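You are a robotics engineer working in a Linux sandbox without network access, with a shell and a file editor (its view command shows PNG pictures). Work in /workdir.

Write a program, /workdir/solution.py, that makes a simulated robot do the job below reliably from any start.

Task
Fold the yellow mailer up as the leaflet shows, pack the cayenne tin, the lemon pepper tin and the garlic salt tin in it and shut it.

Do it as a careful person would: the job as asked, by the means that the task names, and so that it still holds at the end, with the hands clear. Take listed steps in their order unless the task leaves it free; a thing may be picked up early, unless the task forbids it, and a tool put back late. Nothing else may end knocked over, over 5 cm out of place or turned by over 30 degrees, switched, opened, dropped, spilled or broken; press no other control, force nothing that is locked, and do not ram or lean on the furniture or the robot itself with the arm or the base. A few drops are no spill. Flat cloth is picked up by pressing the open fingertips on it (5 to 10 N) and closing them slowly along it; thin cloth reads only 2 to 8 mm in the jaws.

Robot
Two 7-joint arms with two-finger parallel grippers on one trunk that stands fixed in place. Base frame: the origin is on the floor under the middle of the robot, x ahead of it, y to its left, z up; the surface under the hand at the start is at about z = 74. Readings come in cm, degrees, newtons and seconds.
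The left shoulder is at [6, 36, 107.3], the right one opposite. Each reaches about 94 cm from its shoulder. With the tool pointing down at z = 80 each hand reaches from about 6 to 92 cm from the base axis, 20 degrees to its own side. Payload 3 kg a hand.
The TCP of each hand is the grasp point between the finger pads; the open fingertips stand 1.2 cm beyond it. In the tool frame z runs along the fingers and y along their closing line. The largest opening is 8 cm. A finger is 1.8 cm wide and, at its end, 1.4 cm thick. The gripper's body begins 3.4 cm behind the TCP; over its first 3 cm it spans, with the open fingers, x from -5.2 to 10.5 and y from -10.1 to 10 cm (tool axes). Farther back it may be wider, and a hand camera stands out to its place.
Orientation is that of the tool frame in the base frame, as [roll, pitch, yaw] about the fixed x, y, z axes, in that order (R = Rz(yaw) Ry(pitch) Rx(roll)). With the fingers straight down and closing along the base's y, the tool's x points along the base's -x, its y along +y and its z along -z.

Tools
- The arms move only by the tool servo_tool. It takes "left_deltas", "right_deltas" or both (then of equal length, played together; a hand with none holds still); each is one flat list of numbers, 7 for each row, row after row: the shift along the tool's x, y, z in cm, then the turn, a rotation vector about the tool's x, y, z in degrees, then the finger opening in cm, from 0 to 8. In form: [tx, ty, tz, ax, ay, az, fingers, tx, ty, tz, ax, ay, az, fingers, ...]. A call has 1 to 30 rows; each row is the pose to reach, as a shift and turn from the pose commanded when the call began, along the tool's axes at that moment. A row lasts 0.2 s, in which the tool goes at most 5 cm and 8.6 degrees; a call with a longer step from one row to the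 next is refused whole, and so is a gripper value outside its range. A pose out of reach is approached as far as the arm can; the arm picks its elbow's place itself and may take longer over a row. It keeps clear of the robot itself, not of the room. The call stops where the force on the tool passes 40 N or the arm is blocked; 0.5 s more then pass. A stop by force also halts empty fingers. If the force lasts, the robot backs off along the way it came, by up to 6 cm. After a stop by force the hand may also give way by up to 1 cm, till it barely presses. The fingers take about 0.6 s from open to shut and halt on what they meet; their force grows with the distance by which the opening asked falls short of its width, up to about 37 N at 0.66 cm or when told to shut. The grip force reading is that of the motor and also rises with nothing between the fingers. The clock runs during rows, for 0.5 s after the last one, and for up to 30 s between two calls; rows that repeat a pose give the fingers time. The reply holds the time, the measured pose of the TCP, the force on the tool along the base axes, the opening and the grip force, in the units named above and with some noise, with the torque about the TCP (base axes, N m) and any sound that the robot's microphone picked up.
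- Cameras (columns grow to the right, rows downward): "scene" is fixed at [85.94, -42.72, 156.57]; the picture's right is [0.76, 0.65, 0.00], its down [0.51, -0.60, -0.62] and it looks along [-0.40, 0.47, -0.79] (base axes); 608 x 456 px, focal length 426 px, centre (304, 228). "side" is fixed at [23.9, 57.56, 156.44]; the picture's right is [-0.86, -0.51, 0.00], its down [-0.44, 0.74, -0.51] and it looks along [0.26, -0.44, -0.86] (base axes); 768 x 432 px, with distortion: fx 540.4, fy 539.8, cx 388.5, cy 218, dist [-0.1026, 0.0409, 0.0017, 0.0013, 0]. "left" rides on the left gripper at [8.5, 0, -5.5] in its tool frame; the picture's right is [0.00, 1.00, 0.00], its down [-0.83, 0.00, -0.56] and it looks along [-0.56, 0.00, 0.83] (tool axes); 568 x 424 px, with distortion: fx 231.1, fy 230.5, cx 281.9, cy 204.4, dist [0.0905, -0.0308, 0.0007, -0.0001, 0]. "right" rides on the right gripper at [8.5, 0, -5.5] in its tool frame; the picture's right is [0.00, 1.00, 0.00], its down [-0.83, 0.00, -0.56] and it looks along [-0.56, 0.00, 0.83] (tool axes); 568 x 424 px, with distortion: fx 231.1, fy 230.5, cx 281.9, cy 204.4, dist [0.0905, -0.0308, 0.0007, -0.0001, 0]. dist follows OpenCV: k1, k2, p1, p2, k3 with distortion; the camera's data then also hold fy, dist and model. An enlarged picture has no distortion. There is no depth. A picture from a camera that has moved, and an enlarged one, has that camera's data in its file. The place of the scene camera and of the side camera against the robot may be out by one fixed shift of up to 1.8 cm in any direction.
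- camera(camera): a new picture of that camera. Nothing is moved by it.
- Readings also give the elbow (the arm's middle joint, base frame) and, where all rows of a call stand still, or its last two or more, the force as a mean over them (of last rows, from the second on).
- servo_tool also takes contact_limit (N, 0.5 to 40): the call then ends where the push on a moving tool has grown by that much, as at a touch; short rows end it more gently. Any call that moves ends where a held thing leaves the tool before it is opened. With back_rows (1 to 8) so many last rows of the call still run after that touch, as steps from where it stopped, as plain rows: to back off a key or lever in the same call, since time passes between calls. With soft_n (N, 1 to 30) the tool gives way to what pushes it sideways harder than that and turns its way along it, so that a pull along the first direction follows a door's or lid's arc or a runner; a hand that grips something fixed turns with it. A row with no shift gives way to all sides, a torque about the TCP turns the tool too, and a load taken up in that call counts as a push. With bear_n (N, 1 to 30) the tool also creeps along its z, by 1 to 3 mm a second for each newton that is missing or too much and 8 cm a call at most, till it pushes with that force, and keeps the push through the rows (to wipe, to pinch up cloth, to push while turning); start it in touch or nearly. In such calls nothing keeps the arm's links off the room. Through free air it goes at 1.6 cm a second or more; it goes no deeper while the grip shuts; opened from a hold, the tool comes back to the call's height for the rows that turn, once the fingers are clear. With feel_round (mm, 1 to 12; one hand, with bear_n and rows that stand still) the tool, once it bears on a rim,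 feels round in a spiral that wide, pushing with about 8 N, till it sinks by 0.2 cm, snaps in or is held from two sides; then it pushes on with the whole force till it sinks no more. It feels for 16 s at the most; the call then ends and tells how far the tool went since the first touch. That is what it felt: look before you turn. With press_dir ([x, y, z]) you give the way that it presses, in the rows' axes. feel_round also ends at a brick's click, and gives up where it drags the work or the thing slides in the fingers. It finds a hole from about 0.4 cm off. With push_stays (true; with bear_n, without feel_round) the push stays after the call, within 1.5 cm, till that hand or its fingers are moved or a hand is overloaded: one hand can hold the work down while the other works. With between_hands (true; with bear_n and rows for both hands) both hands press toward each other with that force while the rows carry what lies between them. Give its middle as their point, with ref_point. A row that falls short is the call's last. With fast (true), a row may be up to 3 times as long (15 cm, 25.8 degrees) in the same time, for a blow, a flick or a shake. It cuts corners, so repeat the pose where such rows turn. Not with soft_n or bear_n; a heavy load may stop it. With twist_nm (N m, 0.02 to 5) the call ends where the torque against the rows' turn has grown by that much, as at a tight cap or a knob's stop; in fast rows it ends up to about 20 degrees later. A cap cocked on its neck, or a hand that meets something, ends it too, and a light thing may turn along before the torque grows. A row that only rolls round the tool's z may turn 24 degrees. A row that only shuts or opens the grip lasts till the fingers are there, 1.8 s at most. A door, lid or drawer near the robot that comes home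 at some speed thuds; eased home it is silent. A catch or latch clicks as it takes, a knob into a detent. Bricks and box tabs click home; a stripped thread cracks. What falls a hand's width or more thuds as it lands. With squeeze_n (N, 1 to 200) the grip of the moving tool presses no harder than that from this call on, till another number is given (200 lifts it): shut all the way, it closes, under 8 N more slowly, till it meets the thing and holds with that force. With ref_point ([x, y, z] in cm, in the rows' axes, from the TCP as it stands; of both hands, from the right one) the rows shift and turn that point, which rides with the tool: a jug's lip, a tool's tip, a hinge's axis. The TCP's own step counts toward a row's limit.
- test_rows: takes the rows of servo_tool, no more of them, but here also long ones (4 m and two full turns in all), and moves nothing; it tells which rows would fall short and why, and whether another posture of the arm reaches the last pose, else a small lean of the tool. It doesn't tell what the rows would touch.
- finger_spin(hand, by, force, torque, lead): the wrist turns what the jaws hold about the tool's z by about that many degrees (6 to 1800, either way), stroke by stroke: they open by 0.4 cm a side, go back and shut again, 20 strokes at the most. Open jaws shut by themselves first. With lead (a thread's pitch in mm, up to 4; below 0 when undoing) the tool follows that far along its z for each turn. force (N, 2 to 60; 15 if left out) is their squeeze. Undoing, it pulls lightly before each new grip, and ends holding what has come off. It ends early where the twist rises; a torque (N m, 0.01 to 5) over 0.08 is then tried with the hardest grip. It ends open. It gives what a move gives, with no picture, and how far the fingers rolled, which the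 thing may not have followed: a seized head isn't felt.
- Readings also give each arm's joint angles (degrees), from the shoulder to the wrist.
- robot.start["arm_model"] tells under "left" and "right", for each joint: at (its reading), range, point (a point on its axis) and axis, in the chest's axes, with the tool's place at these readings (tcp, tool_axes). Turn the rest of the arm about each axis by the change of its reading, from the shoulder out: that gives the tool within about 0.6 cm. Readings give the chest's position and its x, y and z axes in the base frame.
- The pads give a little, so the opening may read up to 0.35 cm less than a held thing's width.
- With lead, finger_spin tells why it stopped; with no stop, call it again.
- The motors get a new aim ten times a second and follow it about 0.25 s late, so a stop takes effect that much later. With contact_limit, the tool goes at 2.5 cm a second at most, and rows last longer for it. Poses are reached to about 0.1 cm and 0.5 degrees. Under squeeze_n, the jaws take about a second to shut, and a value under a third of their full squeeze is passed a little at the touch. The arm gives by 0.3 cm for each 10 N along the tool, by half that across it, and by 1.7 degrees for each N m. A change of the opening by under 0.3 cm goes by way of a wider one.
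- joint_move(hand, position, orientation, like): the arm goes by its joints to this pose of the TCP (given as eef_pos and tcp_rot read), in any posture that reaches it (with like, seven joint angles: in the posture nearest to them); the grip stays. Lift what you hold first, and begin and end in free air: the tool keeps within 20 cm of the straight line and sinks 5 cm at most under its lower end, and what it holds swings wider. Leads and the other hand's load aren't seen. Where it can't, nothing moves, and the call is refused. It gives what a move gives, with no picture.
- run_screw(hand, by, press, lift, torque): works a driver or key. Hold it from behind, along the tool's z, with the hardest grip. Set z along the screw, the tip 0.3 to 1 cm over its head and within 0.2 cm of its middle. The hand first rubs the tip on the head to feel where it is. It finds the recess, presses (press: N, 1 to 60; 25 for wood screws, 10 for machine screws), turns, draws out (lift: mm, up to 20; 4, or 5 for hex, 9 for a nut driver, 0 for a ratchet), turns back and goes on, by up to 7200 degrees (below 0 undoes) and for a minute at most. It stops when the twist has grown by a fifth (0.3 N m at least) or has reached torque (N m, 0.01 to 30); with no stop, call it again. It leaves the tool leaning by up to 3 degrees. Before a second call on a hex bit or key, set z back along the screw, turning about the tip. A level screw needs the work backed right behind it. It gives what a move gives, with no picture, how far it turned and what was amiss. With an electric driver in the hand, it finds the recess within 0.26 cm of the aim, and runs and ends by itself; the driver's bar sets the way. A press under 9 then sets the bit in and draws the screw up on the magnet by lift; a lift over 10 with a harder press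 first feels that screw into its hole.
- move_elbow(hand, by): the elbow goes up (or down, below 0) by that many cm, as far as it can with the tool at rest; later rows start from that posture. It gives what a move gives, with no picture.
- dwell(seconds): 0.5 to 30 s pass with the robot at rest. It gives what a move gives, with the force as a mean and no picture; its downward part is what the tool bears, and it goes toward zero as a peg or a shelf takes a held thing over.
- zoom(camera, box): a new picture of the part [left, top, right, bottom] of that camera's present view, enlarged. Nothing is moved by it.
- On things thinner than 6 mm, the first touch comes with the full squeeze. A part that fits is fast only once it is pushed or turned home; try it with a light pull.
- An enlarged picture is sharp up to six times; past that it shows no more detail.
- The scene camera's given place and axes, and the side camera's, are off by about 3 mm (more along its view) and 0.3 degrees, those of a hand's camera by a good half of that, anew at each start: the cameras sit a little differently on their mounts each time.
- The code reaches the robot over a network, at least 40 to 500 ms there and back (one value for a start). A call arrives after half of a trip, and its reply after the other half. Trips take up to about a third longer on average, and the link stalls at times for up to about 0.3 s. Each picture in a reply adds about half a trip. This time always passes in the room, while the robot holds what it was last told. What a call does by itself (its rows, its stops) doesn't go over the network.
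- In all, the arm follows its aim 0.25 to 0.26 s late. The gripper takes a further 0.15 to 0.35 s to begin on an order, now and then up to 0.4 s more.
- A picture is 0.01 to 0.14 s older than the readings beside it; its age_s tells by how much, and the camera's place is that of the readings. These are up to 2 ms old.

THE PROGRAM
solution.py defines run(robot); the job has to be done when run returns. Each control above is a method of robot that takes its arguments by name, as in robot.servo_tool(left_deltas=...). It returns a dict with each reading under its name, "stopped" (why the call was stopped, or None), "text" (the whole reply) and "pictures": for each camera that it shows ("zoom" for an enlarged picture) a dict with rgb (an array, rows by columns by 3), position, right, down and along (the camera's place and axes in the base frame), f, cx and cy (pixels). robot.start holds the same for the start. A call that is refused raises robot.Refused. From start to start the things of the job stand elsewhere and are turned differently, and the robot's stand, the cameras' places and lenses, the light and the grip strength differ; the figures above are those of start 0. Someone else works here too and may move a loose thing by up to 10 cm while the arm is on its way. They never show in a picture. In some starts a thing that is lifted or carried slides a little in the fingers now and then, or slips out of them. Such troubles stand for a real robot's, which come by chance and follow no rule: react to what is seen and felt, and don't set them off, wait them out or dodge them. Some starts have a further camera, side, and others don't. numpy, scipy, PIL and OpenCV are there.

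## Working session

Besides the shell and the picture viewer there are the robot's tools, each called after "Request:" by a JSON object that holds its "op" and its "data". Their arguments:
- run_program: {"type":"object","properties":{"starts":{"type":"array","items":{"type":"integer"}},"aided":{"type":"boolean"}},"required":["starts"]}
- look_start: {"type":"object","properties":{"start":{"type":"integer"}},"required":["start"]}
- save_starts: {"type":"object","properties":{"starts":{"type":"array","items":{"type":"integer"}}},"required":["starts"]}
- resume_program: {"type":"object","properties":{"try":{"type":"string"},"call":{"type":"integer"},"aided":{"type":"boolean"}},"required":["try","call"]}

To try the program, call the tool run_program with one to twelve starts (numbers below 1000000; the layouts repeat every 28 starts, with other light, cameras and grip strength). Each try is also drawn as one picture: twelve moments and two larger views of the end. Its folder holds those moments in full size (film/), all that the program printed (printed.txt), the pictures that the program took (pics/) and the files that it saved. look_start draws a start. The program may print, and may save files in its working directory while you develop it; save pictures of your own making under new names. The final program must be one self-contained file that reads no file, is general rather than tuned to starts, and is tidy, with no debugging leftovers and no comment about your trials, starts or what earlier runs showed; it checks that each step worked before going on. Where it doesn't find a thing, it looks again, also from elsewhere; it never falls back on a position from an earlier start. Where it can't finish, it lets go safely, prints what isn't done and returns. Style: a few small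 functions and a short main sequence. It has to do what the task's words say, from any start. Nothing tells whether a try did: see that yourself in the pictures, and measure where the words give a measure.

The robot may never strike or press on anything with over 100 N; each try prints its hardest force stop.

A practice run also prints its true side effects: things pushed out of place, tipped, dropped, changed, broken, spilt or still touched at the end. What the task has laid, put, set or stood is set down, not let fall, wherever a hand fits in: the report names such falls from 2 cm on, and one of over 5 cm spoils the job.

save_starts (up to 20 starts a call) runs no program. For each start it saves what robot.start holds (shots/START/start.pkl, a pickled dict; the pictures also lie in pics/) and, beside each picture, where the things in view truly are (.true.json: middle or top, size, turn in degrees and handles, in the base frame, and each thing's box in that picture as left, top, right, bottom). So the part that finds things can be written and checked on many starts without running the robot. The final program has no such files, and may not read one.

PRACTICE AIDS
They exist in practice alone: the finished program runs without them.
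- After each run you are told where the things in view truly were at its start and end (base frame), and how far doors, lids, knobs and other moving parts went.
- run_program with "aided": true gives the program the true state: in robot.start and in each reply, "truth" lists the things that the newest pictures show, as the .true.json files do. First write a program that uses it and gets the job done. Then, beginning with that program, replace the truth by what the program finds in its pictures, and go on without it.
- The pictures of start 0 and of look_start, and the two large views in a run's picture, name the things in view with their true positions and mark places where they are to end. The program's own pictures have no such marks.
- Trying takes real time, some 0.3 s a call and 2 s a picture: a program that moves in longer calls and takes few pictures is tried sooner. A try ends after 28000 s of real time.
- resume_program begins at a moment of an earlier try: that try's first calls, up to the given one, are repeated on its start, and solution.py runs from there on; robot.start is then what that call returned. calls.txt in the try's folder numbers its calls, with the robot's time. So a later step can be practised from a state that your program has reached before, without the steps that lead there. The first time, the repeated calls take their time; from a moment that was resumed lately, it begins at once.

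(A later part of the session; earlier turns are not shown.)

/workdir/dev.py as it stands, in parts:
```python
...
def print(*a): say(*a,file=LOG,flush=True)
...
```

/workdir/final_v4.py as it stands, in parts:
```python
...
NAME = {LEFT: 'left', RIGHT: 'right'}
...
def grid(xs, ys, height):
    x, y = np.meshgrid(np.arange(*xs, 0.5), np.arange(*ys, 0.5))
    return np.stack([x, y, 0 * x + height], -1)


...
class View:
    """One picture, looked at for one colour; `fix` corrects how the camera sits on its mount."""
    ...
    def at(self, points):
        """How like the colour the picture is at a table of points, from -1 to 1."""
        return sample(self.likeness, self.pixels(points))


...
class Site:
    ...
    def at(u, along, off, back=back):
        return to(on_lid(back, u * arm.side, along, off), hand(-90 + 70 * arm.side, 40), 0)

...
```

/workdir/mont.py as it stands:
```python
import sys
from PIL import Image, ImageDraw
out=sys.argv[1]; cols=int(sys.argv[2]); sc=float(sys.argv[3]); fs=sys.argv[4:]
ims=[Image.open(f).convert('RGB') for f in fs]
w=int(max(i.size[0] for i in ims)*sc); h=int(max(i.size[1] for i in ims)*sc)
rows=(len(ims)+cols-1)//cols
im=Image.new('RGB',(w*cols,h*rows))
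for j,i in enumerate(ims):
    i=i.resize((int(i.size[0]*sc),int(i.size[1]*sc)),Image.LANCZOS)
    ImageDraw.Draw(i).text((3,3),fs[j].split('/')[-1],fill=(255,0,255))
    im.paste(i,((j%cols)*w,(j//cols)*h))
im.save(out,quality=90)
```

```bash
cd /workdir && cat src/3_see.py src/4_flat.py && cat dev.py && cat back.txt && cat full3.txt
```

```text
# ---------------------------------------------------------------- pictures

COLOURS = {
    'yellow': lambda r, g, b: 0.53 * np.minimum(g, r) - b,
    'red': lambda r, g, b: 0.6 * r - np.maximum(g, b),
    'green': lambda r, g, b: 0.84 * g - np.maximum(r, b),
    'blue': lambda r, g, b: 0.8 * b - np.maximum(r, g),
    'teal': lambda r, g, b: 0.8 * np.minimum(g, b) - r,
    'pale': lambda r, g, b: b - 0.8 * np.maximum(r, g),
    'wood': lambda r, g, b: np.minimum(0.88 * g - b, g - 0.68 * r) - 3,
}


class View:
    """One picture, looked at for one colour; `fix` corrects how the camera sits on its mount."""

    def __init__(self, picture, fix, colour, hidden=()):
        self.picture, self.fix, self.hidden = picture, fix, hidden
        channels = cv2.split(cv2.GaussianBlur(picture['rgb'].astype(np.float32), (0, 0), 0.8) + 4)
        self.contrast = COLOURS[colour](*channels)
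        self.likeness = np.clip(10 * self.contrast / np.max(channels, 0), -1, 1)
        for corners in hidden:
            cv2.fillConvexPoly(self.likeness, cv2.convexHull(self.pixels(corners).astype(np.int32)), 0)

    def for_colour(self, colour):
        return View(self.picture, self.fix, colour, self.hidden)

    def camera(self):
        axes = np.array([self.picture[name] for name in ('right', 'down', 'along')]).T
        return (self.picture['position'] + axes @ self.fix[:3],
                axes @ Rotation.from_rotvec(self.fix[3:], degrees=True).as_matrix())

    def pixels(self, points):
        place, axes = self.camera()
        x, y, depth = np.moveaxis((points - place) @ axes, -1, 0)
        x, y = (np.clip(c / np.maximum(depth, 0.1), -2, 2) for c in (x, y))
        k1, k2, p1, p2, k3 = self.picture.get('dist', np.zeros(5))
        r2 = x * x + y * y
        gain = 1 + np.polyval([k3, k2, k1, 0], np.minimum(r2, 2.5))
        x, y = (x * gain + 2 * p1 * x * y + p2 * (r2 + 2 * x * x),
                y * gain + 2 * p2 * x * y + p1 * (r2 + 2 * y * y))
        c = self.picture
        return np.stack([c['cx'] + c['f'] * x, c['cy'] + c.get('fy', c['f']) * y], -1) - 0.5

    def at(self, points):
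        """How like the colour the picture is at a table of points, from -1 to 1."""
        return sample(self.likeness, self.pixels(points))


def sample(image, pixels):
    """The image's values at a table of pixel places; zero outside it."""
    return cv2.remap(image, pixels.astype(np.float32), None, cv2.INTER_LINEAR)


def edges(*lines):
    """Samples (point, direction, way inward) along lines given as (from, to, way inward)."""
    rows = []
    for start, end, inward in lines:
        start, end, inward = vec(*start), vec(*end), vec(*inward)
        length = np.linalg.norm(end - start)
        count = int(length / 0.5)
        rows += [(start + (end - start) * (i + 0.5) / count, (end - start) / length,
                  inward / np.linalg.norm(inward)) for i in range(count)]
    return np.array(rows)


def flat_edges(*corners, height=0.14):
    """Level edges through corners that are given anticlockwise."""
    return edges(*[((*a, height), (*b, height), (a[1] - b[1], b[0] - a[0], 0))
                   for a, b in zip(corners, corners[1:])])


def on_side(side, samples):
    return samples * [side, 1, 1]


def both_sides(*samples):
    return np.concatenate([on_side(side, s) for side in NAME for s in samples])


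def search(view, model, guess, reach, turn, spacing):
    """The pose on a grid round `guess` at which the model's edges best frame the colour."""
    points, _, inward = np.moveaxis(model[::max(1, len(model) // 120)], 1, 0)
    steps = np.arange(-reach, reach + 0.01, spacing)
    shifts = np.stack(np.meshgrid(steps, steps, [0]), -1).reshape(-1, 1, 3)
    best = (-np.inf, guess)
    for yaw in guess[2] + np.arange(-turn, turn + 0.01, 4 * spacing):
        inner, outer = (view.at(placed((*guess[:2], yaw), points + way * inward) + shifts)
                        for way in (spacing + 0.2, -spacing - 0.2))
        score = (inner - outer).mean(1)
        k = score.argmax()
        if score[k] > best[0]:
            best = (score[k], vec(*guess[:2] + shifts[k, 0, :2], yaw))
    return best[1]


def match(view, model, pose, reach):
    """Find the colour's rim near each model sample: (points, pixels, pixel normals per cm)."""
    points, along, inward = np.moveaxis(model, 1, 0)
    at, ahead, inner = (view.pixels(placed(pose, points + 0.1 * way)) for way in (0, along, inward))
    normal = (ahead - at) @ [[0, 1], [-1, 0]]
    normal /= np.linalg.norm(normal, axis=1, keepdims=True) + 1e-9
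    normal *= np.sign(((at - inner) * normal).sum(1, keepdims=True))
    scale = view.picture['f'] / np.linalg.norm(placed(pose, points) - view.camera()[0], axis=1)
    steps = np.arange(-24, 24.01, 0.25)
    lines = at[:, None] + steps[:, None] * normal[:, None]
    likeness, contrast = sample(view.likeness, lines), sample(view.contrast, lines)
    fall = np.roll(contrast, 4, 1) - np.roll(contrast, -4, 1)
    rim = (np.roll(likeness, 12, 1) > 0.3) & (np.roll(likeness, -12, 1) < -0.3)
    fall *= rim & (np.abs(steps) < np.minimum(reach * scale + 1, 20)[:, None])
    found = fall.max(1) > 4
    pixels = at + steps[fall.argmax(1), None] * normal
    return points[found], pixels[found], (normal / scale[:, None])[found]


def misses(view, pose, points, pixels, normals):
    return ((view.pixels(placed(pose, points)) - pixels) * normals).sum(1)


def refine(view, model, pose):
    """The best pose near this one, and how many samples hold it in its weakest direction."""
    for reach in (0.8, 0.5, 0.3):
        matches = match(view, model, pose, reach)
        if len(matches[0]) < 12:
            return pose, 0
        fit = least_squares(lambda p: misses(view, p, *matches), pose, loss='cauchy', f_scale=reach / 4)
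        pose = fit.x
    good = [part[np.abs(fit.fun) < 0.15] for part in matches]
    radius = min(np.hypot(*model[:, 0, :2].T).mean(), 10)
    slopes = np.array([misses(view, pose + nudge, *good) - misses(view, pose, *good)
                       for nudge in np.diag([0.1, 0.1, 6 / radius])]) * 10
    return pose, np.linalg.eigvalsh(slopes @ slopes.T)[0]


def locate(view, model, guess, reach=12, turn=32, least=6):
    """The model's pose in this view, or None if it is not seen well enough."""
    pose, firmness = refine(view, model, guess)
    if firmness < 3 * least:
        rough = search(view, model, guess, reach, turn, 1 if reach < 15 else 2)
        other = refine(view, model, search(view, model, rough, 2, 6, 0.5))
        pose, firmness = max((pose, firmness), other, key=lambda fit: fit[1])
    return vec(*pose[:2], wrap(pose[2])) if firmness >= least else None


SIDE_WALL = np.concatenate([flat_edges((14.5, -5.25), (15.7, -5.25)), flat_edges((15.7, 5.25), (14.5, 5.25)),
                            flat_edges((16.5, -4.85), (22.15, -4.6), (22.15, -1.1)),
                            flat_edges((22.15, 1.1), (22.15, 4.6), (16.5, 4.85))])
FRONT_WALL = np.concatenate([flat_edges((1.3, -11.05), (9.5, -11.05)),
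                             flat_edges((9.6, -10.8), (11.8, -10.7), (14.25, -9.25), (14.25, -5.6))])
LID = np.concatenate([flat_edges((14.25, 5.6), (14.25, 9.25), (11.8, 10.7)),
                      flat_edges((10.5, 12), (12.3, 13.5), (13.7, 15.3), (13.7, 18.6), (8.72, 20.4)),
                      flat_edges((8.3, 21.1), (8.3, 24.3)), flat_edges((6.3, 26.3), (0, 26.3))])
BLANK = both_sides(SIDE_WALL, FRONT_WALL, LID)
FRONT_FOOT = edges(((0, -5.27, 0.05), (9.5, -5.27, 0.05), (0, 1, 1)))
HEM = edges(((9.94, -5.2, 0.05), (9.94, 5.2, 0.05), (-1, 0, 1)), ((9.85, -5.2, 6.02), (9.85, 5.2, 6.02), (-1, 0, -1)),
            ((9.96, -5.25, 0.3), (9.96, -5.25, 6), (-1, 1, 0)), ((9.96, 5.25, 0.3), (9.96, 5.25, 6), (-1, -1, 0)))
BACK_UP = both_sides(SIDE_WALL, FRONT_WALL)
BOTH_UP = both_sides(SIDE_WALL, FRONT_FOOT)
ONE_HEM = np.concatenate([both_sides(FRONT_FOOT), on_side(LEFT, HEM), on_side(RIGHT, SIDE_WALL)])
BOX = both_sides(FRONT_FOOT, HEM)
LEAFLET = flat_edges((0, 20.5), (0, -20.5))
FRONT_NOTCH = np.array([(14.25, -5.2), (1, 0), (0, -1)])
BACK_NOTCHES = np.array([[(14.25, 5.2), (1, 0), (0, 1)], [(8.3, 20.55), (1, 0), (0.34, 0.94)]])
NOTCH_PAIRS = [(FRONT_NOTCH * [side, 1], notch * [-side, 1])[::order]
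               for notch in BACK_NOTCHES for side in NAME for order in (1, -1)]


# ---------------------------------------------------------------- the flat blank

def look(arm, model):
    """Find the mailer with this hand's camera, from higher up if need be."""
    rig = arm.rig
    for rise in (0, 6, 8):
        if rise:
            arm.shift(rise * Z)
        pose = locate(arm.view(), model, rig.pose)
        if pose is not None:
            moved, rig.pose = apart(pose, rig.pose), pose
            return moved
    raise Failed('the mailer is not to be seen')


def overlook(rig):
    """Hold both hands high, and find the flat blank anywhere in front of them."""
    for x, y in ((42, 22), (40, 10), (48, 32)):
        rig.move({rig.left: [to((x, y, 37), hand(180), 8)], rig.right: [to((44, -24, 30), hand(180), 8)]},
                 frame=ROOM)
        view = rig.left.view()
        pose = locate(view, BLANK, vec(52, 18, 0), reach=24, turn=180, least=15)
        if pose is not None:
            rig.pose = pose
            return view
    raise Failed('the flat mailer is not to be seen')


class Site:
    """What is round the mailer, and from that the places to work at."""

    def __init__(self, rig):
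        view = overlook(rig)
        x, y = np.meshgrid(np.arange(15.0, 95), np.arange(-45.0, 60))
        table = placed(ROOM, np.stack([x, y, 0 * x], -1))
        off_table = view.for_colour('wood').at(table)[y[:, 0] > 0].mean(0) < -0.3
        self.edge = x[0][off_table & (x[0] < rig.pose[0] - 5)].max(initial=25)
        foot = search(view.for_colour('pale'), LEAFLET, vec(rig.pose[0] + 24, 22, 0), 18, 24, 1)
        leaflet = placed(foot, LEAFLET[:, 0])
        teal = np.max([v.at(table + 0.8 * Z) for v in (view.for_colour('teal'), rig.right.view('teal'))], 0)
        board = table[(cv2.blur(teal, (2, 2)) > 0.7) & (x > self.edge) & (y < rig.pose[1])]
        self.things = np.concatenate([leaflet, board])
        self.far = leaflet[(leaflet[:, 1] > 8) & (leaflet[:, 1] < 40), 0].min(initial=foot[0])
        self.side = max(22, board[:, 1].max(initial=-9) + 23)
        ahead = min(max(self.edge + 12, 50), self.far - 26)
        self.lid_left = vec(ahead, self.side - max(ahead - 42, 0) / 4, -18)

    def lid_away(self, y):
        return vec(max(min(50, self.far - 19), self.edge + 9), self.side + y, -90)


def notch_tip(pose, notch, play):
    """Where the shut fingertips sit in a notch of the blank's outline, `play` off its two edges."""
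    point, normals = notch[0], notch[1:]
    axes = turned(Z, -pose[2]) @ hand(180)
    offsets = [np.abs(normal @ axes[:2, :2]) @ [0.9, 1.4] + play for normal in normals]
    return placed(pose, (*point + np.linalg.solve(normals, offsets), 0)) - TABLE * Z


def notches_free(site, pose, notches):
    tips = {side: notch_tip(pose, notch, 0.5) for side, notch in zip(NAME, notches)}
    return tips[LEFT][1] > tips[RIGHT][1] + 16 and all(
        31 < np.hypot(*(tip - SHOULDER[side])[:2]) < 78.5 and tip[0] > site.edge - 5
        and np.hypot(*(site.things - tip).T[:2]).min() > 3.5 for side, tip in tips.items())


def way_to(pose, goal):
    """Poses that first slide the blank to where it can turn freely, then turn it there."""
    pivot = 4 * Y
    start, end = placed(pose, pivot), placed(goal, pivot)
    change = wrap(goal[2] - pose[2])
    slide = [(place, pose[2]) for place in np.linspace(start, end, 2 + int(np.linalg.norm(end - start) / 2))]
    spin = [(end, pose[2] + part) for part in np.linspace(0, change, 2 + int(abs(change) / 6))[1:]]
    return [vec(*(place - turned(Z, yaw) @ pivot)[:2], yaw) for place, yaw in slide + spin]


def slide_blank(rig, site):
    """Set a fingertip of each hand in opposite notches, and lead the blank as far as they can."""
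    way = way_to(rig.pose, site.lid_left)
    free = lambda pair: next((i for i, p in enumerate(way) if not notches_free(site, p, pair)), len(way))
    pair = max(NOTCH_PAIRS, key=free)
    way = way[:free(pair)]
    if len(way) < 2:
        raise Failed('there is no room to take hold of the flat mailer')

    def go(stations, **options):
        return rig.move({arm: [to(notch_tip(pose, notch, play) + height * Z, hand(180), 0)
                               for pose, play, height in stations]
                         for arm, notch in zip(rig.arms.values(), pair)}, frame=ROOM, **options)

    go([(way[0], 0.9, 16), (way[0], 0.9, 1.5)])
    if go([(way[0], 0.9, 0.17)], step=0.2, hold=1, contact_limit=6):
        go([(pose, 0.25, 0.17) for pose in way] + [(way[-1], 0.5, 0.17)], step=0.6, contact_limit=12)
    rig.move({arm: [to(arm.tip + 10 * Z)] for arm in rig.arms.values()})


def bring_lid_left(rig, site):
    for slides in range(14):
        off, slack = rig.pose - site.lid_left, max(slides / 3, 1)
        if np.hypot(*off[:2]) < 1.8 * min(slack, 2) and abs(off[2]) < 7 * min(slack, 2):
            return
        slide_blank(rig, site)
        overlook(rig)
    raise Failed('the flat mailer would not go to its place')


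def calibrate(rig):
    """Look at the flat blank from three sides with both hands, and work out how the cameras sit."""
    sightings = []
    for left, right in ((to((-6, 14, 22), hand(190)), to((-4, -13, 19), hand(190))),
                        (to((2, 17, 19), hand(30)), to((2, -12, 22), hand(-10))),
                        (to((0, 24, 17), hand(90)), to((-1, -7, 15), hand(-93, 10)))):
        rig.move({rig.left: [left], rig.right: [right]})
        for k, arm in enumerate(rig.arms.values()):
            view = arm.view()
            pose = locate(view, BLANK, rig.pose)
            if pose is None or apart(pose, rig.pose) > 1.5:
                return False
            sightings.append((k, view, match(view, BLANK, pose, 0.4)))

    def errors(unknowns):
        for k, view, _ in sightings:
            view.fix = unknowns[3:].reshape(2, 6)[k]
        return np.concatenate([misses(view, unknowns[:3], *matches) for _, view, matches in sightings]
                              + [0.5 * unknowns[3:]])

    best = least_squares(errors, np.r_[rig.pose, np.zeros(12)], loss='soft_l1', f_scale=0.1).x
    rig.pose, rig.left.fix, rig.right.fix = np.split(best, [3, 9])
    return True



# ======== dev
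import sys, pickle, traceback
np.set_printoptions(suppress=True,precision=2,linewidth=200)
say=print; LOG=open('log.txt','w'); JL=open('joints.txt','w')
def print(*a): say(*a,file=LOG,flush=True)
def jlog(rig,tag):
    r=rig.reply; f=lambda v:' '.join('%4d'%round(x) for x in v)
    say('%3d %-16s L'%(N(rig),tag[:16]),f(r['left_joint angles']),' R',f(r['right_joint angles']),' E',f(r['right_elbow']),file=JL,flush=True)
SHOWN={}; VERB=set(); LAST={}; CALL0=[0]
def truth_pose(r):
    th={t['name'].replace('yellow mailer','').strip():t for t in r.get('truth') or []}
    if '' not in th: return None
    loc={'front wall':(0,-5.15),'back wall':(0,5.15),'left outer wall':(-9.82,0),'right outer wall':(9.82,0)}
    a=[(0,0)];q=[th['']['centre'][:2]]
    for n,p in loc.items():
        if n in th: a.append(p); q.append(th[n]['pivot'][:2])
    for s,sg in (('left',-1),('right',1)):
        if s+' wall top' in th and s+' outer wall' in th and abs(th[s+' outer wall']['now'])<3: a.append((15.74*sg,0)); q.append(th[s+' wall top']['pivot'][:2])
    if len(a)<2: return vec(*q[0],th['']['yaw'])
    a=np.array(a,float)@[1,1j]; q=np.array(q)@[1,1j]; e=np.sum((q-q.mean())*np.conj(a-a.mean())); e/=abs(e); o=q.mean()-e*a.mean()
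    return vec(o.real,o.imag,np.degrees(np.angle(e)))
def angles(r,tol=2.5):
    o=[]
    for t in r.get('truth') or []:
        if 'now' in t:
            k=''.join(w[0] for w in t['name'].split()[2:])+('' if 'wing' not in t['name'] else 'g')
            if abs(SHOWN.get(k,0)-t['now'])>tol: o.append('%s=%d'%(k,round(t['now']))); SHOWN[k]=t['now']
        elif t['name']=='yellow mailer' and t['tilt']>2: o.append('tilt%d'%t['tilt'])
    return ' '.join(sorted(o))
def where():
    st=[f for f in traceback.extract_stack() if f.filename==__file__ or 'solution' in f.filename]
    st=[f for f in st if f.name not in ('where','_view','_move','move','go','play','_play','shift','grip','back_out','press','run','job','_look','look','<lambda>','w','attempt','<listcomp>')]
    return (st[-1].name,st[-1].lineno) if st else ('job',0)
def N(rig): return rig.robot._n-1+CALL0[0]
def state(rig,arms):
    o=[]
    for a in arms:
        d=a.tip-a.aimed[0]
        o.append(a.name[0].upper()+str(np.round(a.tip,2))+(f' d{d}' if np.abs(d).max()>0.25 else '')+(f' F{np.round(a.force,1)}' if np.abs(a.force).max()>2 else '')+(f' g{a.width}' if abs(a.width-a.aim[2])>0.1 else ''))
    t=truth_pose(rig.reply)
    if t is not None and apart(t,LAST.get('t',t*0))>0.35: LAST['t']=t; o.append('M%s'%np.round(t,1))
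    return ' '.join(o)+' '+angles(rig.reply)
play0=Rig.play
def _play(rig,rows,wary,options):
    r=play0(rig,rows,wary,options); w=where()
    extra=[l[:170] for l in rig.reply['text'].split('\n') if not l.startswith(('left_','right_','chest','time','stops so','hardest press')) and 'joints allow' not in l and l.strip()]
    jlog(rig,w[0]); LAST['elb']=min(LAST.get('elb',(0,)),(rig.reply['right_elbow'][1],w[0]))
    if rig.reply['right_elbow'][1]<-39: extra.append('ELB%s %s'%(np.round(rig.reply['right_elbow']),np.round(rig.reply['right_joint angles']).astype(int)))
    if extra or w[0] in VERB or 'all' in VERB: print(f'[{N(rig)}] {w[0]}:{w[1]}',state(rig,rows),*extra,*([np.round(a.read('joint angles')).astype(int) for a in rows] if r[0] and 'reach' in r[0] else []))
    return r
Rig.play=_play
view0=Arm.view
def _view(arm,colour='yellow'):
    rb=arm.rig.robot
    class Spy:
        def camera(s,**k): LAST['r']=rb.camera(**k); return LAST['r']
    arm.rig.robot=Spy(); v=view0(arm,colour); arm.rig.robot=rb; r=LAST['r']
    if r.get('truth') is not None:
        pickle.dump(dict(picture=v.picture,fix=arm.fix,truth=r['truth'],tp=truth_pose(r),guess=arm.rig.pose,where=where(),hidden=v.hidden,colour=colour,tip=arm.measured()),open('v%03d_%s.pkl'%(N(arm.rig),where()[0]),'wb'))
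    return v
Arm.view=_view
def err(pose,r=None):
    t=truth_pose(r or LAST['r'])
    if t is None or pose is None: return pose
    return np.r_[seen_from(t,placed(pose,(0,0,0)))[:2],wrap(pose[2]-t[2])]
look0=look; CHEAT=[False]
def _look(arm,model,*a,**k):
    w=where(); rig=arm.rig; before=rig.pose
    if CHEAT[0]:
        v=arm.view(); p=locate(v,model,rig.pose); t=truth_pose(LAST['r'])
        if t is None: t=rig.pose
        print(f'[{N(rig)}] {w[0]} look{arm.name[0]} (cheat) err',err(p),round(refine(v,model,t)[1]),angles(LAST['r'])); rig.pose=t; return apart(t,before)
    m=look0(arm,model,*a,**k); print(f'[{N(rig)}] {w[0]} look{arm.name[0]} moved {m:.2f} err',err(rig.pose),angles(LAST['r'])); return m
look=_look
def traced(name):
    f=globals()[name]
    def w(*a,**k):
        rig=a[0] if isinstance(a[0],Rig) else a[0].rig
        try: r=f(*a,**k)
        except Failed as e: print(f'[{N(rig)}] {name} FAILED {e}',angles(rig.reply)); raise
        print(f"[{N(rig)}] {name} t={rig.reply['time']:.0f}",'' if r is None else r if np.size(r)<9 else 'seat',angles(rig.reply),tins(rig) if 'tin' in name else ''); return r
    globals()[name]=w
def snap(rig,cam='scene',at=(0,3,3),half=22):
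    c=rig.robot.camera(camera=cam)['pictures'][cam]; P=placed(rig.pose,at); x,y=View(c,np.zeros(6),'red').pixels(P); w=half*c['f']/((P-c['position'])@c['along']); H,W=c['rgb'].shape[:2]; w=min(w,W/2); h=w*H/W
    x=np.clip(x,w,W-w); y=np.clip(y,h,H-h); rig.robot.zoom(camera=cam,box=[int(x-w),int(y-h),int(x+w),int(y+h)])
def dev_run(robot,job):
    if 'left_eef_pos' not in robot.start: robot.start=dict(robot.dwell(seconds=0.5),truth=robot.start.get('truth'))
    rig=Rig(robot)
    try: job(rig)
    except (Failed,robot.Refused) as e: print('HALT',e); say('HALT',N(rig),e); snap(rig)
    say('elbow',LAST.get('elb'),'raised',LAST.get('ne'))
for n in 'slide_blank calibrate curl_lid crease_back fold_front_wall take_hold fold_ears stand_back_wall raise_side roll_hem latch_hem fold_wing fold_tuck set_aside spot_tin pick_tin stow_tin in_box hold_down swing_lid tuck_in is_shut'.split(): traced(n)
def mksite(rig):
    s=Site(rig); print('site edge',s.edge,'far %.1f side %.1f'%(s.far,s.side),'A',s.lid_left,'B',s.lid_away(0),'err',err(rig.pose,rig.reply)); return s

def tins(rig):
    o=[]; tp=truth_pose(rig.reply); tp=rig.pose if tp is None else tp
    for t in rig.reply.get('truth') or []:
        if t['name'].endswith(' tin') and np.abs(vec(*t['centre'])-LAST.get(t['name'],0)).max()>0.25:
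            LAST[t['name']]=vec(*t['centre']); o.append('%s%s/%d/%d'%(t['name'][0],seen_from(tp,t['centre']).round(1),wrap(t['yaw']-tp[2]),t['tilt']))
    return ' '.join(o)
me0=Arm.mind_elbow
def _me(a):
    r=a.rig.reply; me0(a)
    if r is not a.rig.reply: LAST['ne']=LAST.get('ne',0)+1; jlog(a.rig,'RAISE')
Arm.mind_elbow=_me
def resumed(rig,call,fixL=None,fixR=None,edge=34,far=78,side=22):
    CALL0[0]=call; t=truth_pose(rig.robot.start)
    if t is None: t=truth_pose(rig.robot.camera(camera='scene'))
    rig.pose=t
    if fixL is not None: rig.left.fix=vec(*fixL); rig.right.fix=vec(*fixR)
    s=Site.__new__(Site); s.edge,s.far,s.side=edge,far,side; return s
p1=Rig.play
def _p(rig,rows,step,options):
    r=p1(rig,rows,step,options)
    if r[0] and 'limit' in r[0]: print('FULL',rig.reply['text'].replace('\n',' | '))
    return r
Rig.play=_p
def job(rig):
    site=mksite(rig); fold_back_wall(rig,site); say('DONE',rig.reply['time'])
def run(robot): dev_run(robot,job)
seat0=seat_of
def seat_of(arm,colour):
    r=seat0(arm,colour); w=where()[0]; t=[t for t in LAST['r'].get('truth') or [] if t['name'][0]=={'red':'c','green':'l','blue':'g'}[colour] and t['name'].endswith(' tin')]
    tip,axes=arm.measured(); rel=np.round((vec(*t[0]['centre'])-tip)@axes,2) if t else None
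    import inspect; w=inspect.stack()[1].function
    print(f'[{N(arm.rig)}] SEAT',w,colour,rel,t[0]['tilt'] if t else '','' if w=='pick_tin' else 'diff %.2f'%np.abs(r-LAST['seat']).mean()); LAST['seat']=r; return r
def job(rig):
    VERB.update(['latch_hem','lower_tin'])
    site=mksite(rig); fold_mailer(rig,site)
    for n,t in enumerate(TINS,1): pack_tin(rig,site,n,*t)
    shut_lid(rig,site); snap(rig); say('DONE',rig.reply['time'])
def run(robot): dev_run(robot,job)
```

```bash
cd /workdir && ls runs/110_start164/pics | tail -80 | tr '\n' ' '; echo; cat runs/110_start164/pics/247_right.json; python3 mont.py /tmp/m.png 2 1 runs/110_start164/pics/{247,253,330,335,357,362}_right.png
```

```text
285_right.json 285_right.png 293_left.json 293_left.png 296_right.json 296_right.png 299_right.json 299_right.png 307_left.json 307_left.png 310_right.json 310_right.png 312_right.json 312_right.png 320_left.json 320_left.png 324_right.json 324_right.png 326_right.json 326_right.png 330_right.json 330_right.png 334_left.json 334_left.png 335_right.json 335_right.png 348_left.json 348_left.png 351_right.json 351_right.png 353_right.json 353_right.png 357_right.json 357_right.png 361_left.json 361_left.png 362_right.json 362_right.png 375_left.json 375_left.png 378_right.json 378_right.png 380_right.json 380_right.png 388_left.json 388_left.png 391_right.json 391_right.png 393_right.json 393_right.png 402_left.json 402_left.png 405_right.json 405_right.png 407_right.json 407_right.png 415_left.json 415_left.png 418_right.json 418_right.png 420_right.json 420_right.png 428_left.json 428_left.png 432_right.json 432_right.png 434_right.json 434_right.png 442_left.json 442_left.png 445_right.json 445_right.png 447_right.json 447_right.png 455_left.json 455_left.png 458_right.json 458_right.png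 461_right.json 461_right.png 
{"position": [48.18, -27.7, 81.82], "right": [-0.301, 0.9536, 0.0017], "down": [0.7865, 0.2473, 0.566], "along": [0.5394, 0.1718, -0.8244], "f": 231.1, "cx": 281.9, "cy": 204.4, "fy": 230.5, "dist": [0.0905, -0.0308, 0.0007, -0.0001, 0], "model": "radial", "age_s": 0.032}
```

View /tmp/m.png

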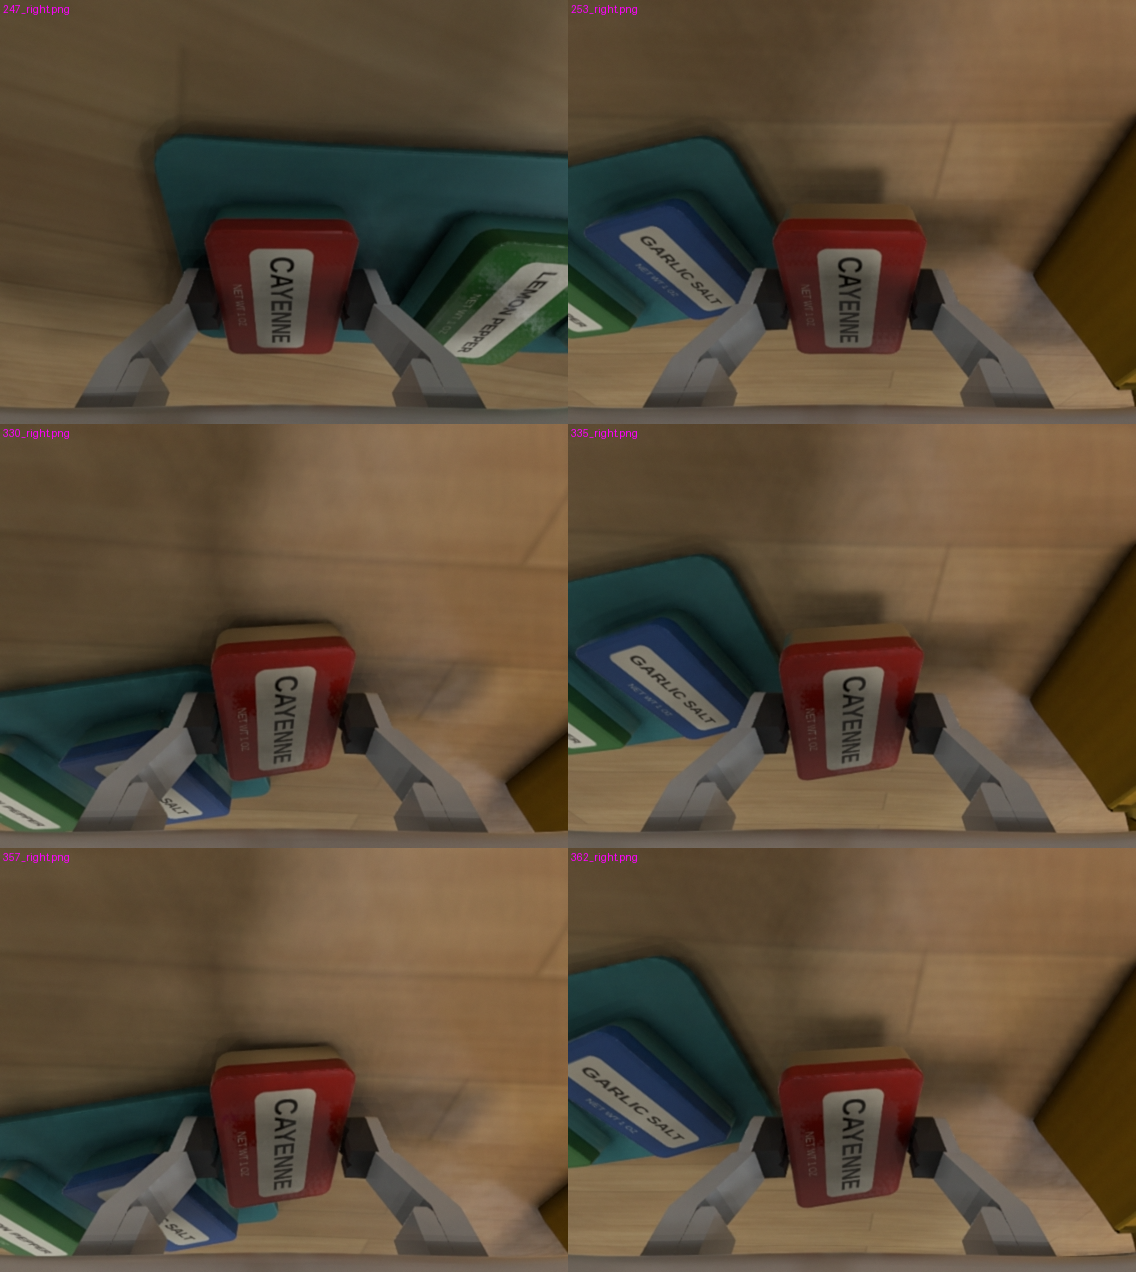

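```bash
cd /workdir && sed -n 244,285p runs/110_start164/calls.txt | cut -c1-220; cat > /tmp/seat.py <<'E'
import json,sys,numpy as np
from PIL import Image
sys.path.insert(0,'/workdir')
from final_v4 import *
def load(f,colour):
    p=json.load(open(f+'.json')); p={k:(np.array(v) if isinstance(v,list) else v) for k,v in p.items()}; p['rgb']=np.array(Image.open(f+'.png').convert('RGB'))
    C=np.array([p['right'],p['down'],p['along']]).T
    Ct=np.array([[0,1,0],[-0.826,0,-0.564],[-0.564,0,0.826]]).T
    axes=C@Ct.T; tip=p['position']-axes@[8.5,0,-5.5]+1.2*axes[:,2]
    finger = np.array([(x, 4.8 / 2 + y, z) for x in (-1.2, 1.1) for y, z in ((-0.1, 0.1), (1.6, 0.1), (0, -5.5), (3.5, -5.5))])
    v=View(p,np.zeros(6),colour,[tip + finger * [1, side, 1] @ axes.T for side in NAME])
    return v.at(tip + grid((-5, 5.1), (-3, 3.1), -1.3) @ axes.T)
if __name__=='__main__':
  d='runs/110_start164/pics/'
  for a,b in((247,253),(330,335),(357,362)):
    A,B=load(d+f'{a}_right','red'),load(d+f'{b}_right','red'); print(a,b,np.abs(A-B).mean())
E
python3 /tmp/seat.py
```

```text
244 494.3 s camera
245 495.4 s servo_tool
246 497.5 s servo_tool
247 498.3 s servo_tool
248 500.7 s servo_tool
249 502.9 s servo_tool
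250 504.1 s servo_tool
251 504.8 s servo_tool
252 504.9 s camera
253 506.1 s servo_tool
254 507.7 s joint_move
255 507.8 s camera
256 510.5 s servo_tool
257 510.6 s camera
258 511.7 s servo_tool
259 513.7 s servo_tool
260 514.5 s servo_tool
261 516.9 s servo_tool
262 519.1 s servo_tool
263 520.4 s servo_tool
264 521.2 s servo_tool
265 521.3 s camera
266 522.5 s servo_tool
267 524.1 s joint_move
268 524.2 s camera
269 526.1 s servo_tool
270 526.2 s camera
271 527.3 s servo_tool
272 529.4 s servo_tool
273 530.1 s servo_tool
274 532.3 s servo_tool
275 534.7 s servo_tool
276 536.1 s servo_tool
277 536.9 s servo_tool
278 536.9 s camera
279 537.9 s servo_tool
280 539.5 s joint_move
281 539.6 s camera
282 541.7 s servo_tool
283 541.8 s camera
284 542.9 s servo_tool
285 545.0 s servo_tool
247 253 0.06473392
330 335 0.03369657
357 362 0.027150508
```

```bash
cd /workdir && ls runs/110_start164/pics | grep png | tr '\n' ' '; echo; head -3 runs/110_start164/calls.txt; awk '{printf "%s:%s:%s ", $1,$2,substr($4,1,3)}' runs/110_start164/calls.txt | cut -c2400-5200; ls runs/110_start164 runs/110_start164/film; cat runs/110_start164/printed.txt
```

```text
000_left.png 000_right.png 000_scene.png 000_side.png 002_left.png 003_right.png 016_left.png 020_left.png 021_right.png 030_left.png 031_right.png 034_left.png 035_right.png 038_left.png 041_left.png 071_right.png 074_right.png 096_left.png 117_left.png 157_right.png 176_right.png 204_right.png 218_left.png 225_left.png 238_left.png 241_right.png 243_right.png 247_right.png 252_left.png 253_right.png 266_left.png 269_right.png 271_right.png 280_left.png 283_right.png 285_right.png 293_left.png 296_right.png 299_right.png 307_left.png 310_right.png 312_right.png 320_left.png 324_right.png 326_right.png 330_right.png 334_left.png 335_right.png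 348_left.png 351_right.png 353_right.png 357_right.png 361_left.png 362_right.png 375_left.png 378_right.png 380_right.png 388_left.png 391_right.png 393_right.png 402_left.png 405_right.png 407_right.png 415_left.png 418_right.png 420_right.png 428_left.png 432_right.png 434_right.png 442_left.png 445_right.png 447_right.png 455_left.png 458_right.png 461_right.png 
1 1.2 s servo_tool
2 1.3 s camera
3 2.0 s camera
3.3:ser 185:416.7:ser 186:418.7:ser 187:418.8:cam 188:419.6:ser 189:422.4:ser 190:423.6:ser 191:426.2:ser 192:429.8:ser 193:431.3:ser 194:434.3:ser 195:435.5:ser 196:437.3:ser 197:438.7:ser 198:440.7:ser 199:440.7:cam 200:442.1:ser 201:445.1:joi 202:445.2:cam 203:447.1:ser 204:447.2:cam 205:448.2:ser 206:450.4:ser 207:452.4:ser 208:452.5:cam 209:453.3:ser 210:455.1:ser 211:455.9:ser 212:456.7:ser 213:456.8:cam 214:457.1:cam 215:459.5:ser 216:461.0:ser 217:462.1:ser 218:463.3:ser 219:464.3:ser 220:466.3:ser 221:467.6:ser 222:469.6:ser 223:471.6:ser 224:473.0:ser 225:473.8:ser 226:473.9:cam 227:474.9:ser 228:476.4:joi 229:476.5:cam 230:478.4:ser 231:478.5:cam 232:479.6:ser 233:481.6:ser 234:482.4:ser 235:484.8:ser 236:487.2:ser 237:488.4:ser 238:489.2:ser 239:489.3:cam 240:490.5:ser 241:492.1:joi 242:492.2:cam 243:494.2:ser 244:494.3:cam 245:495.4:ser 246:497.5:ser 247:498.3:ser 248:500.7:ser 249:502.9:ser 250:504.1:ser 251:504.8:ser 252:504.9:cam 253:506.1:ser 254:507.7:joi 255:507.8:cam 256:510.5:ser 257:510.6:cam 258:511.7:ser 259:513.7:ser 260:514.5:ser 261:516.9:ser 262:519.1:ser 263:520.4:ser 264:521.2:ser 265:521.3:cam 266:522.5:ser 267:524.1:joi 268:524.2:cam 269:526.1:ser 270:526.2:cam 271:527.3:ser 272:529.4:ser 273:530.1:ser 274:532.3:ser 275:534.7:ser 276:536.1:ser 277:536.9:ser 278:536.9:cam 279:537.9:ser 280:539.5:joi 281:539.6:cam 282:541.7:ser 283:541.8:cam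 284:542.9:ser 285:545.0:ser 286:547.2:ser 287:547.3:cam 288:548.9:ser 289:549.9:ser 290:550.7:ser 291:550.8:cam 292:551.0:cam 293:553.5:ser 294:554.9:ser 295:556.0:ser 296:557.1:ser 297:558.2:ser 298:560.0:ser 299:561.4:ser 300:563.4:ser 301:565.4:ser 302:566.8:ser 303:567.6:ser 304:567.7:cam 305:568.9:ser 306:570.5:joi 307:570.6:cam 308:572.5:ser 309:572.6:cam 310:573.7:ser 311:575.9:ser 312:577.9:ser 313:578.0:cam 314:578.8:ser 315:579.8:ser 316:580.6:ser 317:580.7:cam 318:581.0:cam 319:583.5:ser 320:584.7:ser 321:586.2:ser 322:587.3:ser 323:588.4:ser 324:590.2:ser 325:591.6:ser 326:593.7:ser 327:595.7:ser 328:597.1:ser 329:598.0:ser 330:598.0:cam 331:599.3:ser 332:600.9:joi 333:601.0:cam 334:603.0:ser 335:603.1:cam 336:604.2:ser 337:606.3:ser 338:607.1:ser 339:609.5:ser 340:611.7:ser 341:613.0:ser 342:613.8:ser 343:613.9:cam 344:615.2:ser 345:616.8:joi 346:616.9:cam 347:618.8:ser 348:618.9:cam 349:620.2:ser 350:622.2:ser 351:623.0:ser 352:625.4:ser 353:627.7:ser 354:628.9:ser 355:629.7:ser 356:629.8:cam 357:631.1:ser 358:632.7:joi 359:632.8:cam 360:634.7:ser 361:634.8:cam 362:635.9:ser 363:637.9:ser 364:638.7:ser 365:641.1:ser 366:643.3:ser 367:644.5:ser 368:645.3:ser 369:645.4:cam 370:646.5:ser 371:648.1:joi 372:648.2:cam 373:650.1:ser 374:650.2:cam 375:651.4:ser 376:653.4:ser 377:654.5:ser 378:656.9:ser 379:659.2:ser 380:660.4:ser 381:661.2:ser 382:661.3:cam 383:662.6:ser 384:664
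runs/110_start164:
calls.txt
film
film.png
pics
printed.txt
solution.py

runs/110_start164/film:
00_0s.png
01_31s.png
02_66s.png
03_99s.png
04_125s.png
05_161s.png
06_237s.png
07_297s.png
08_366s.png
09_460s.png
10_629s.png
11_715s.png
Stopped: the cayenne tin could not be packed. Not done: pack the cayenne tin, pack the lemon pepper tin, pack the garlic salt tin, shut the lid.
```

```bash
cd /workdir && d=runs/110_start164; python3 mont.py /tmp/m.png 2 1.2 $d/pics/{252_left,334_left,204_right,241_right}.png $d/film/09_460s.png $d/film/11_715s.png
```

```text
(no output)
```

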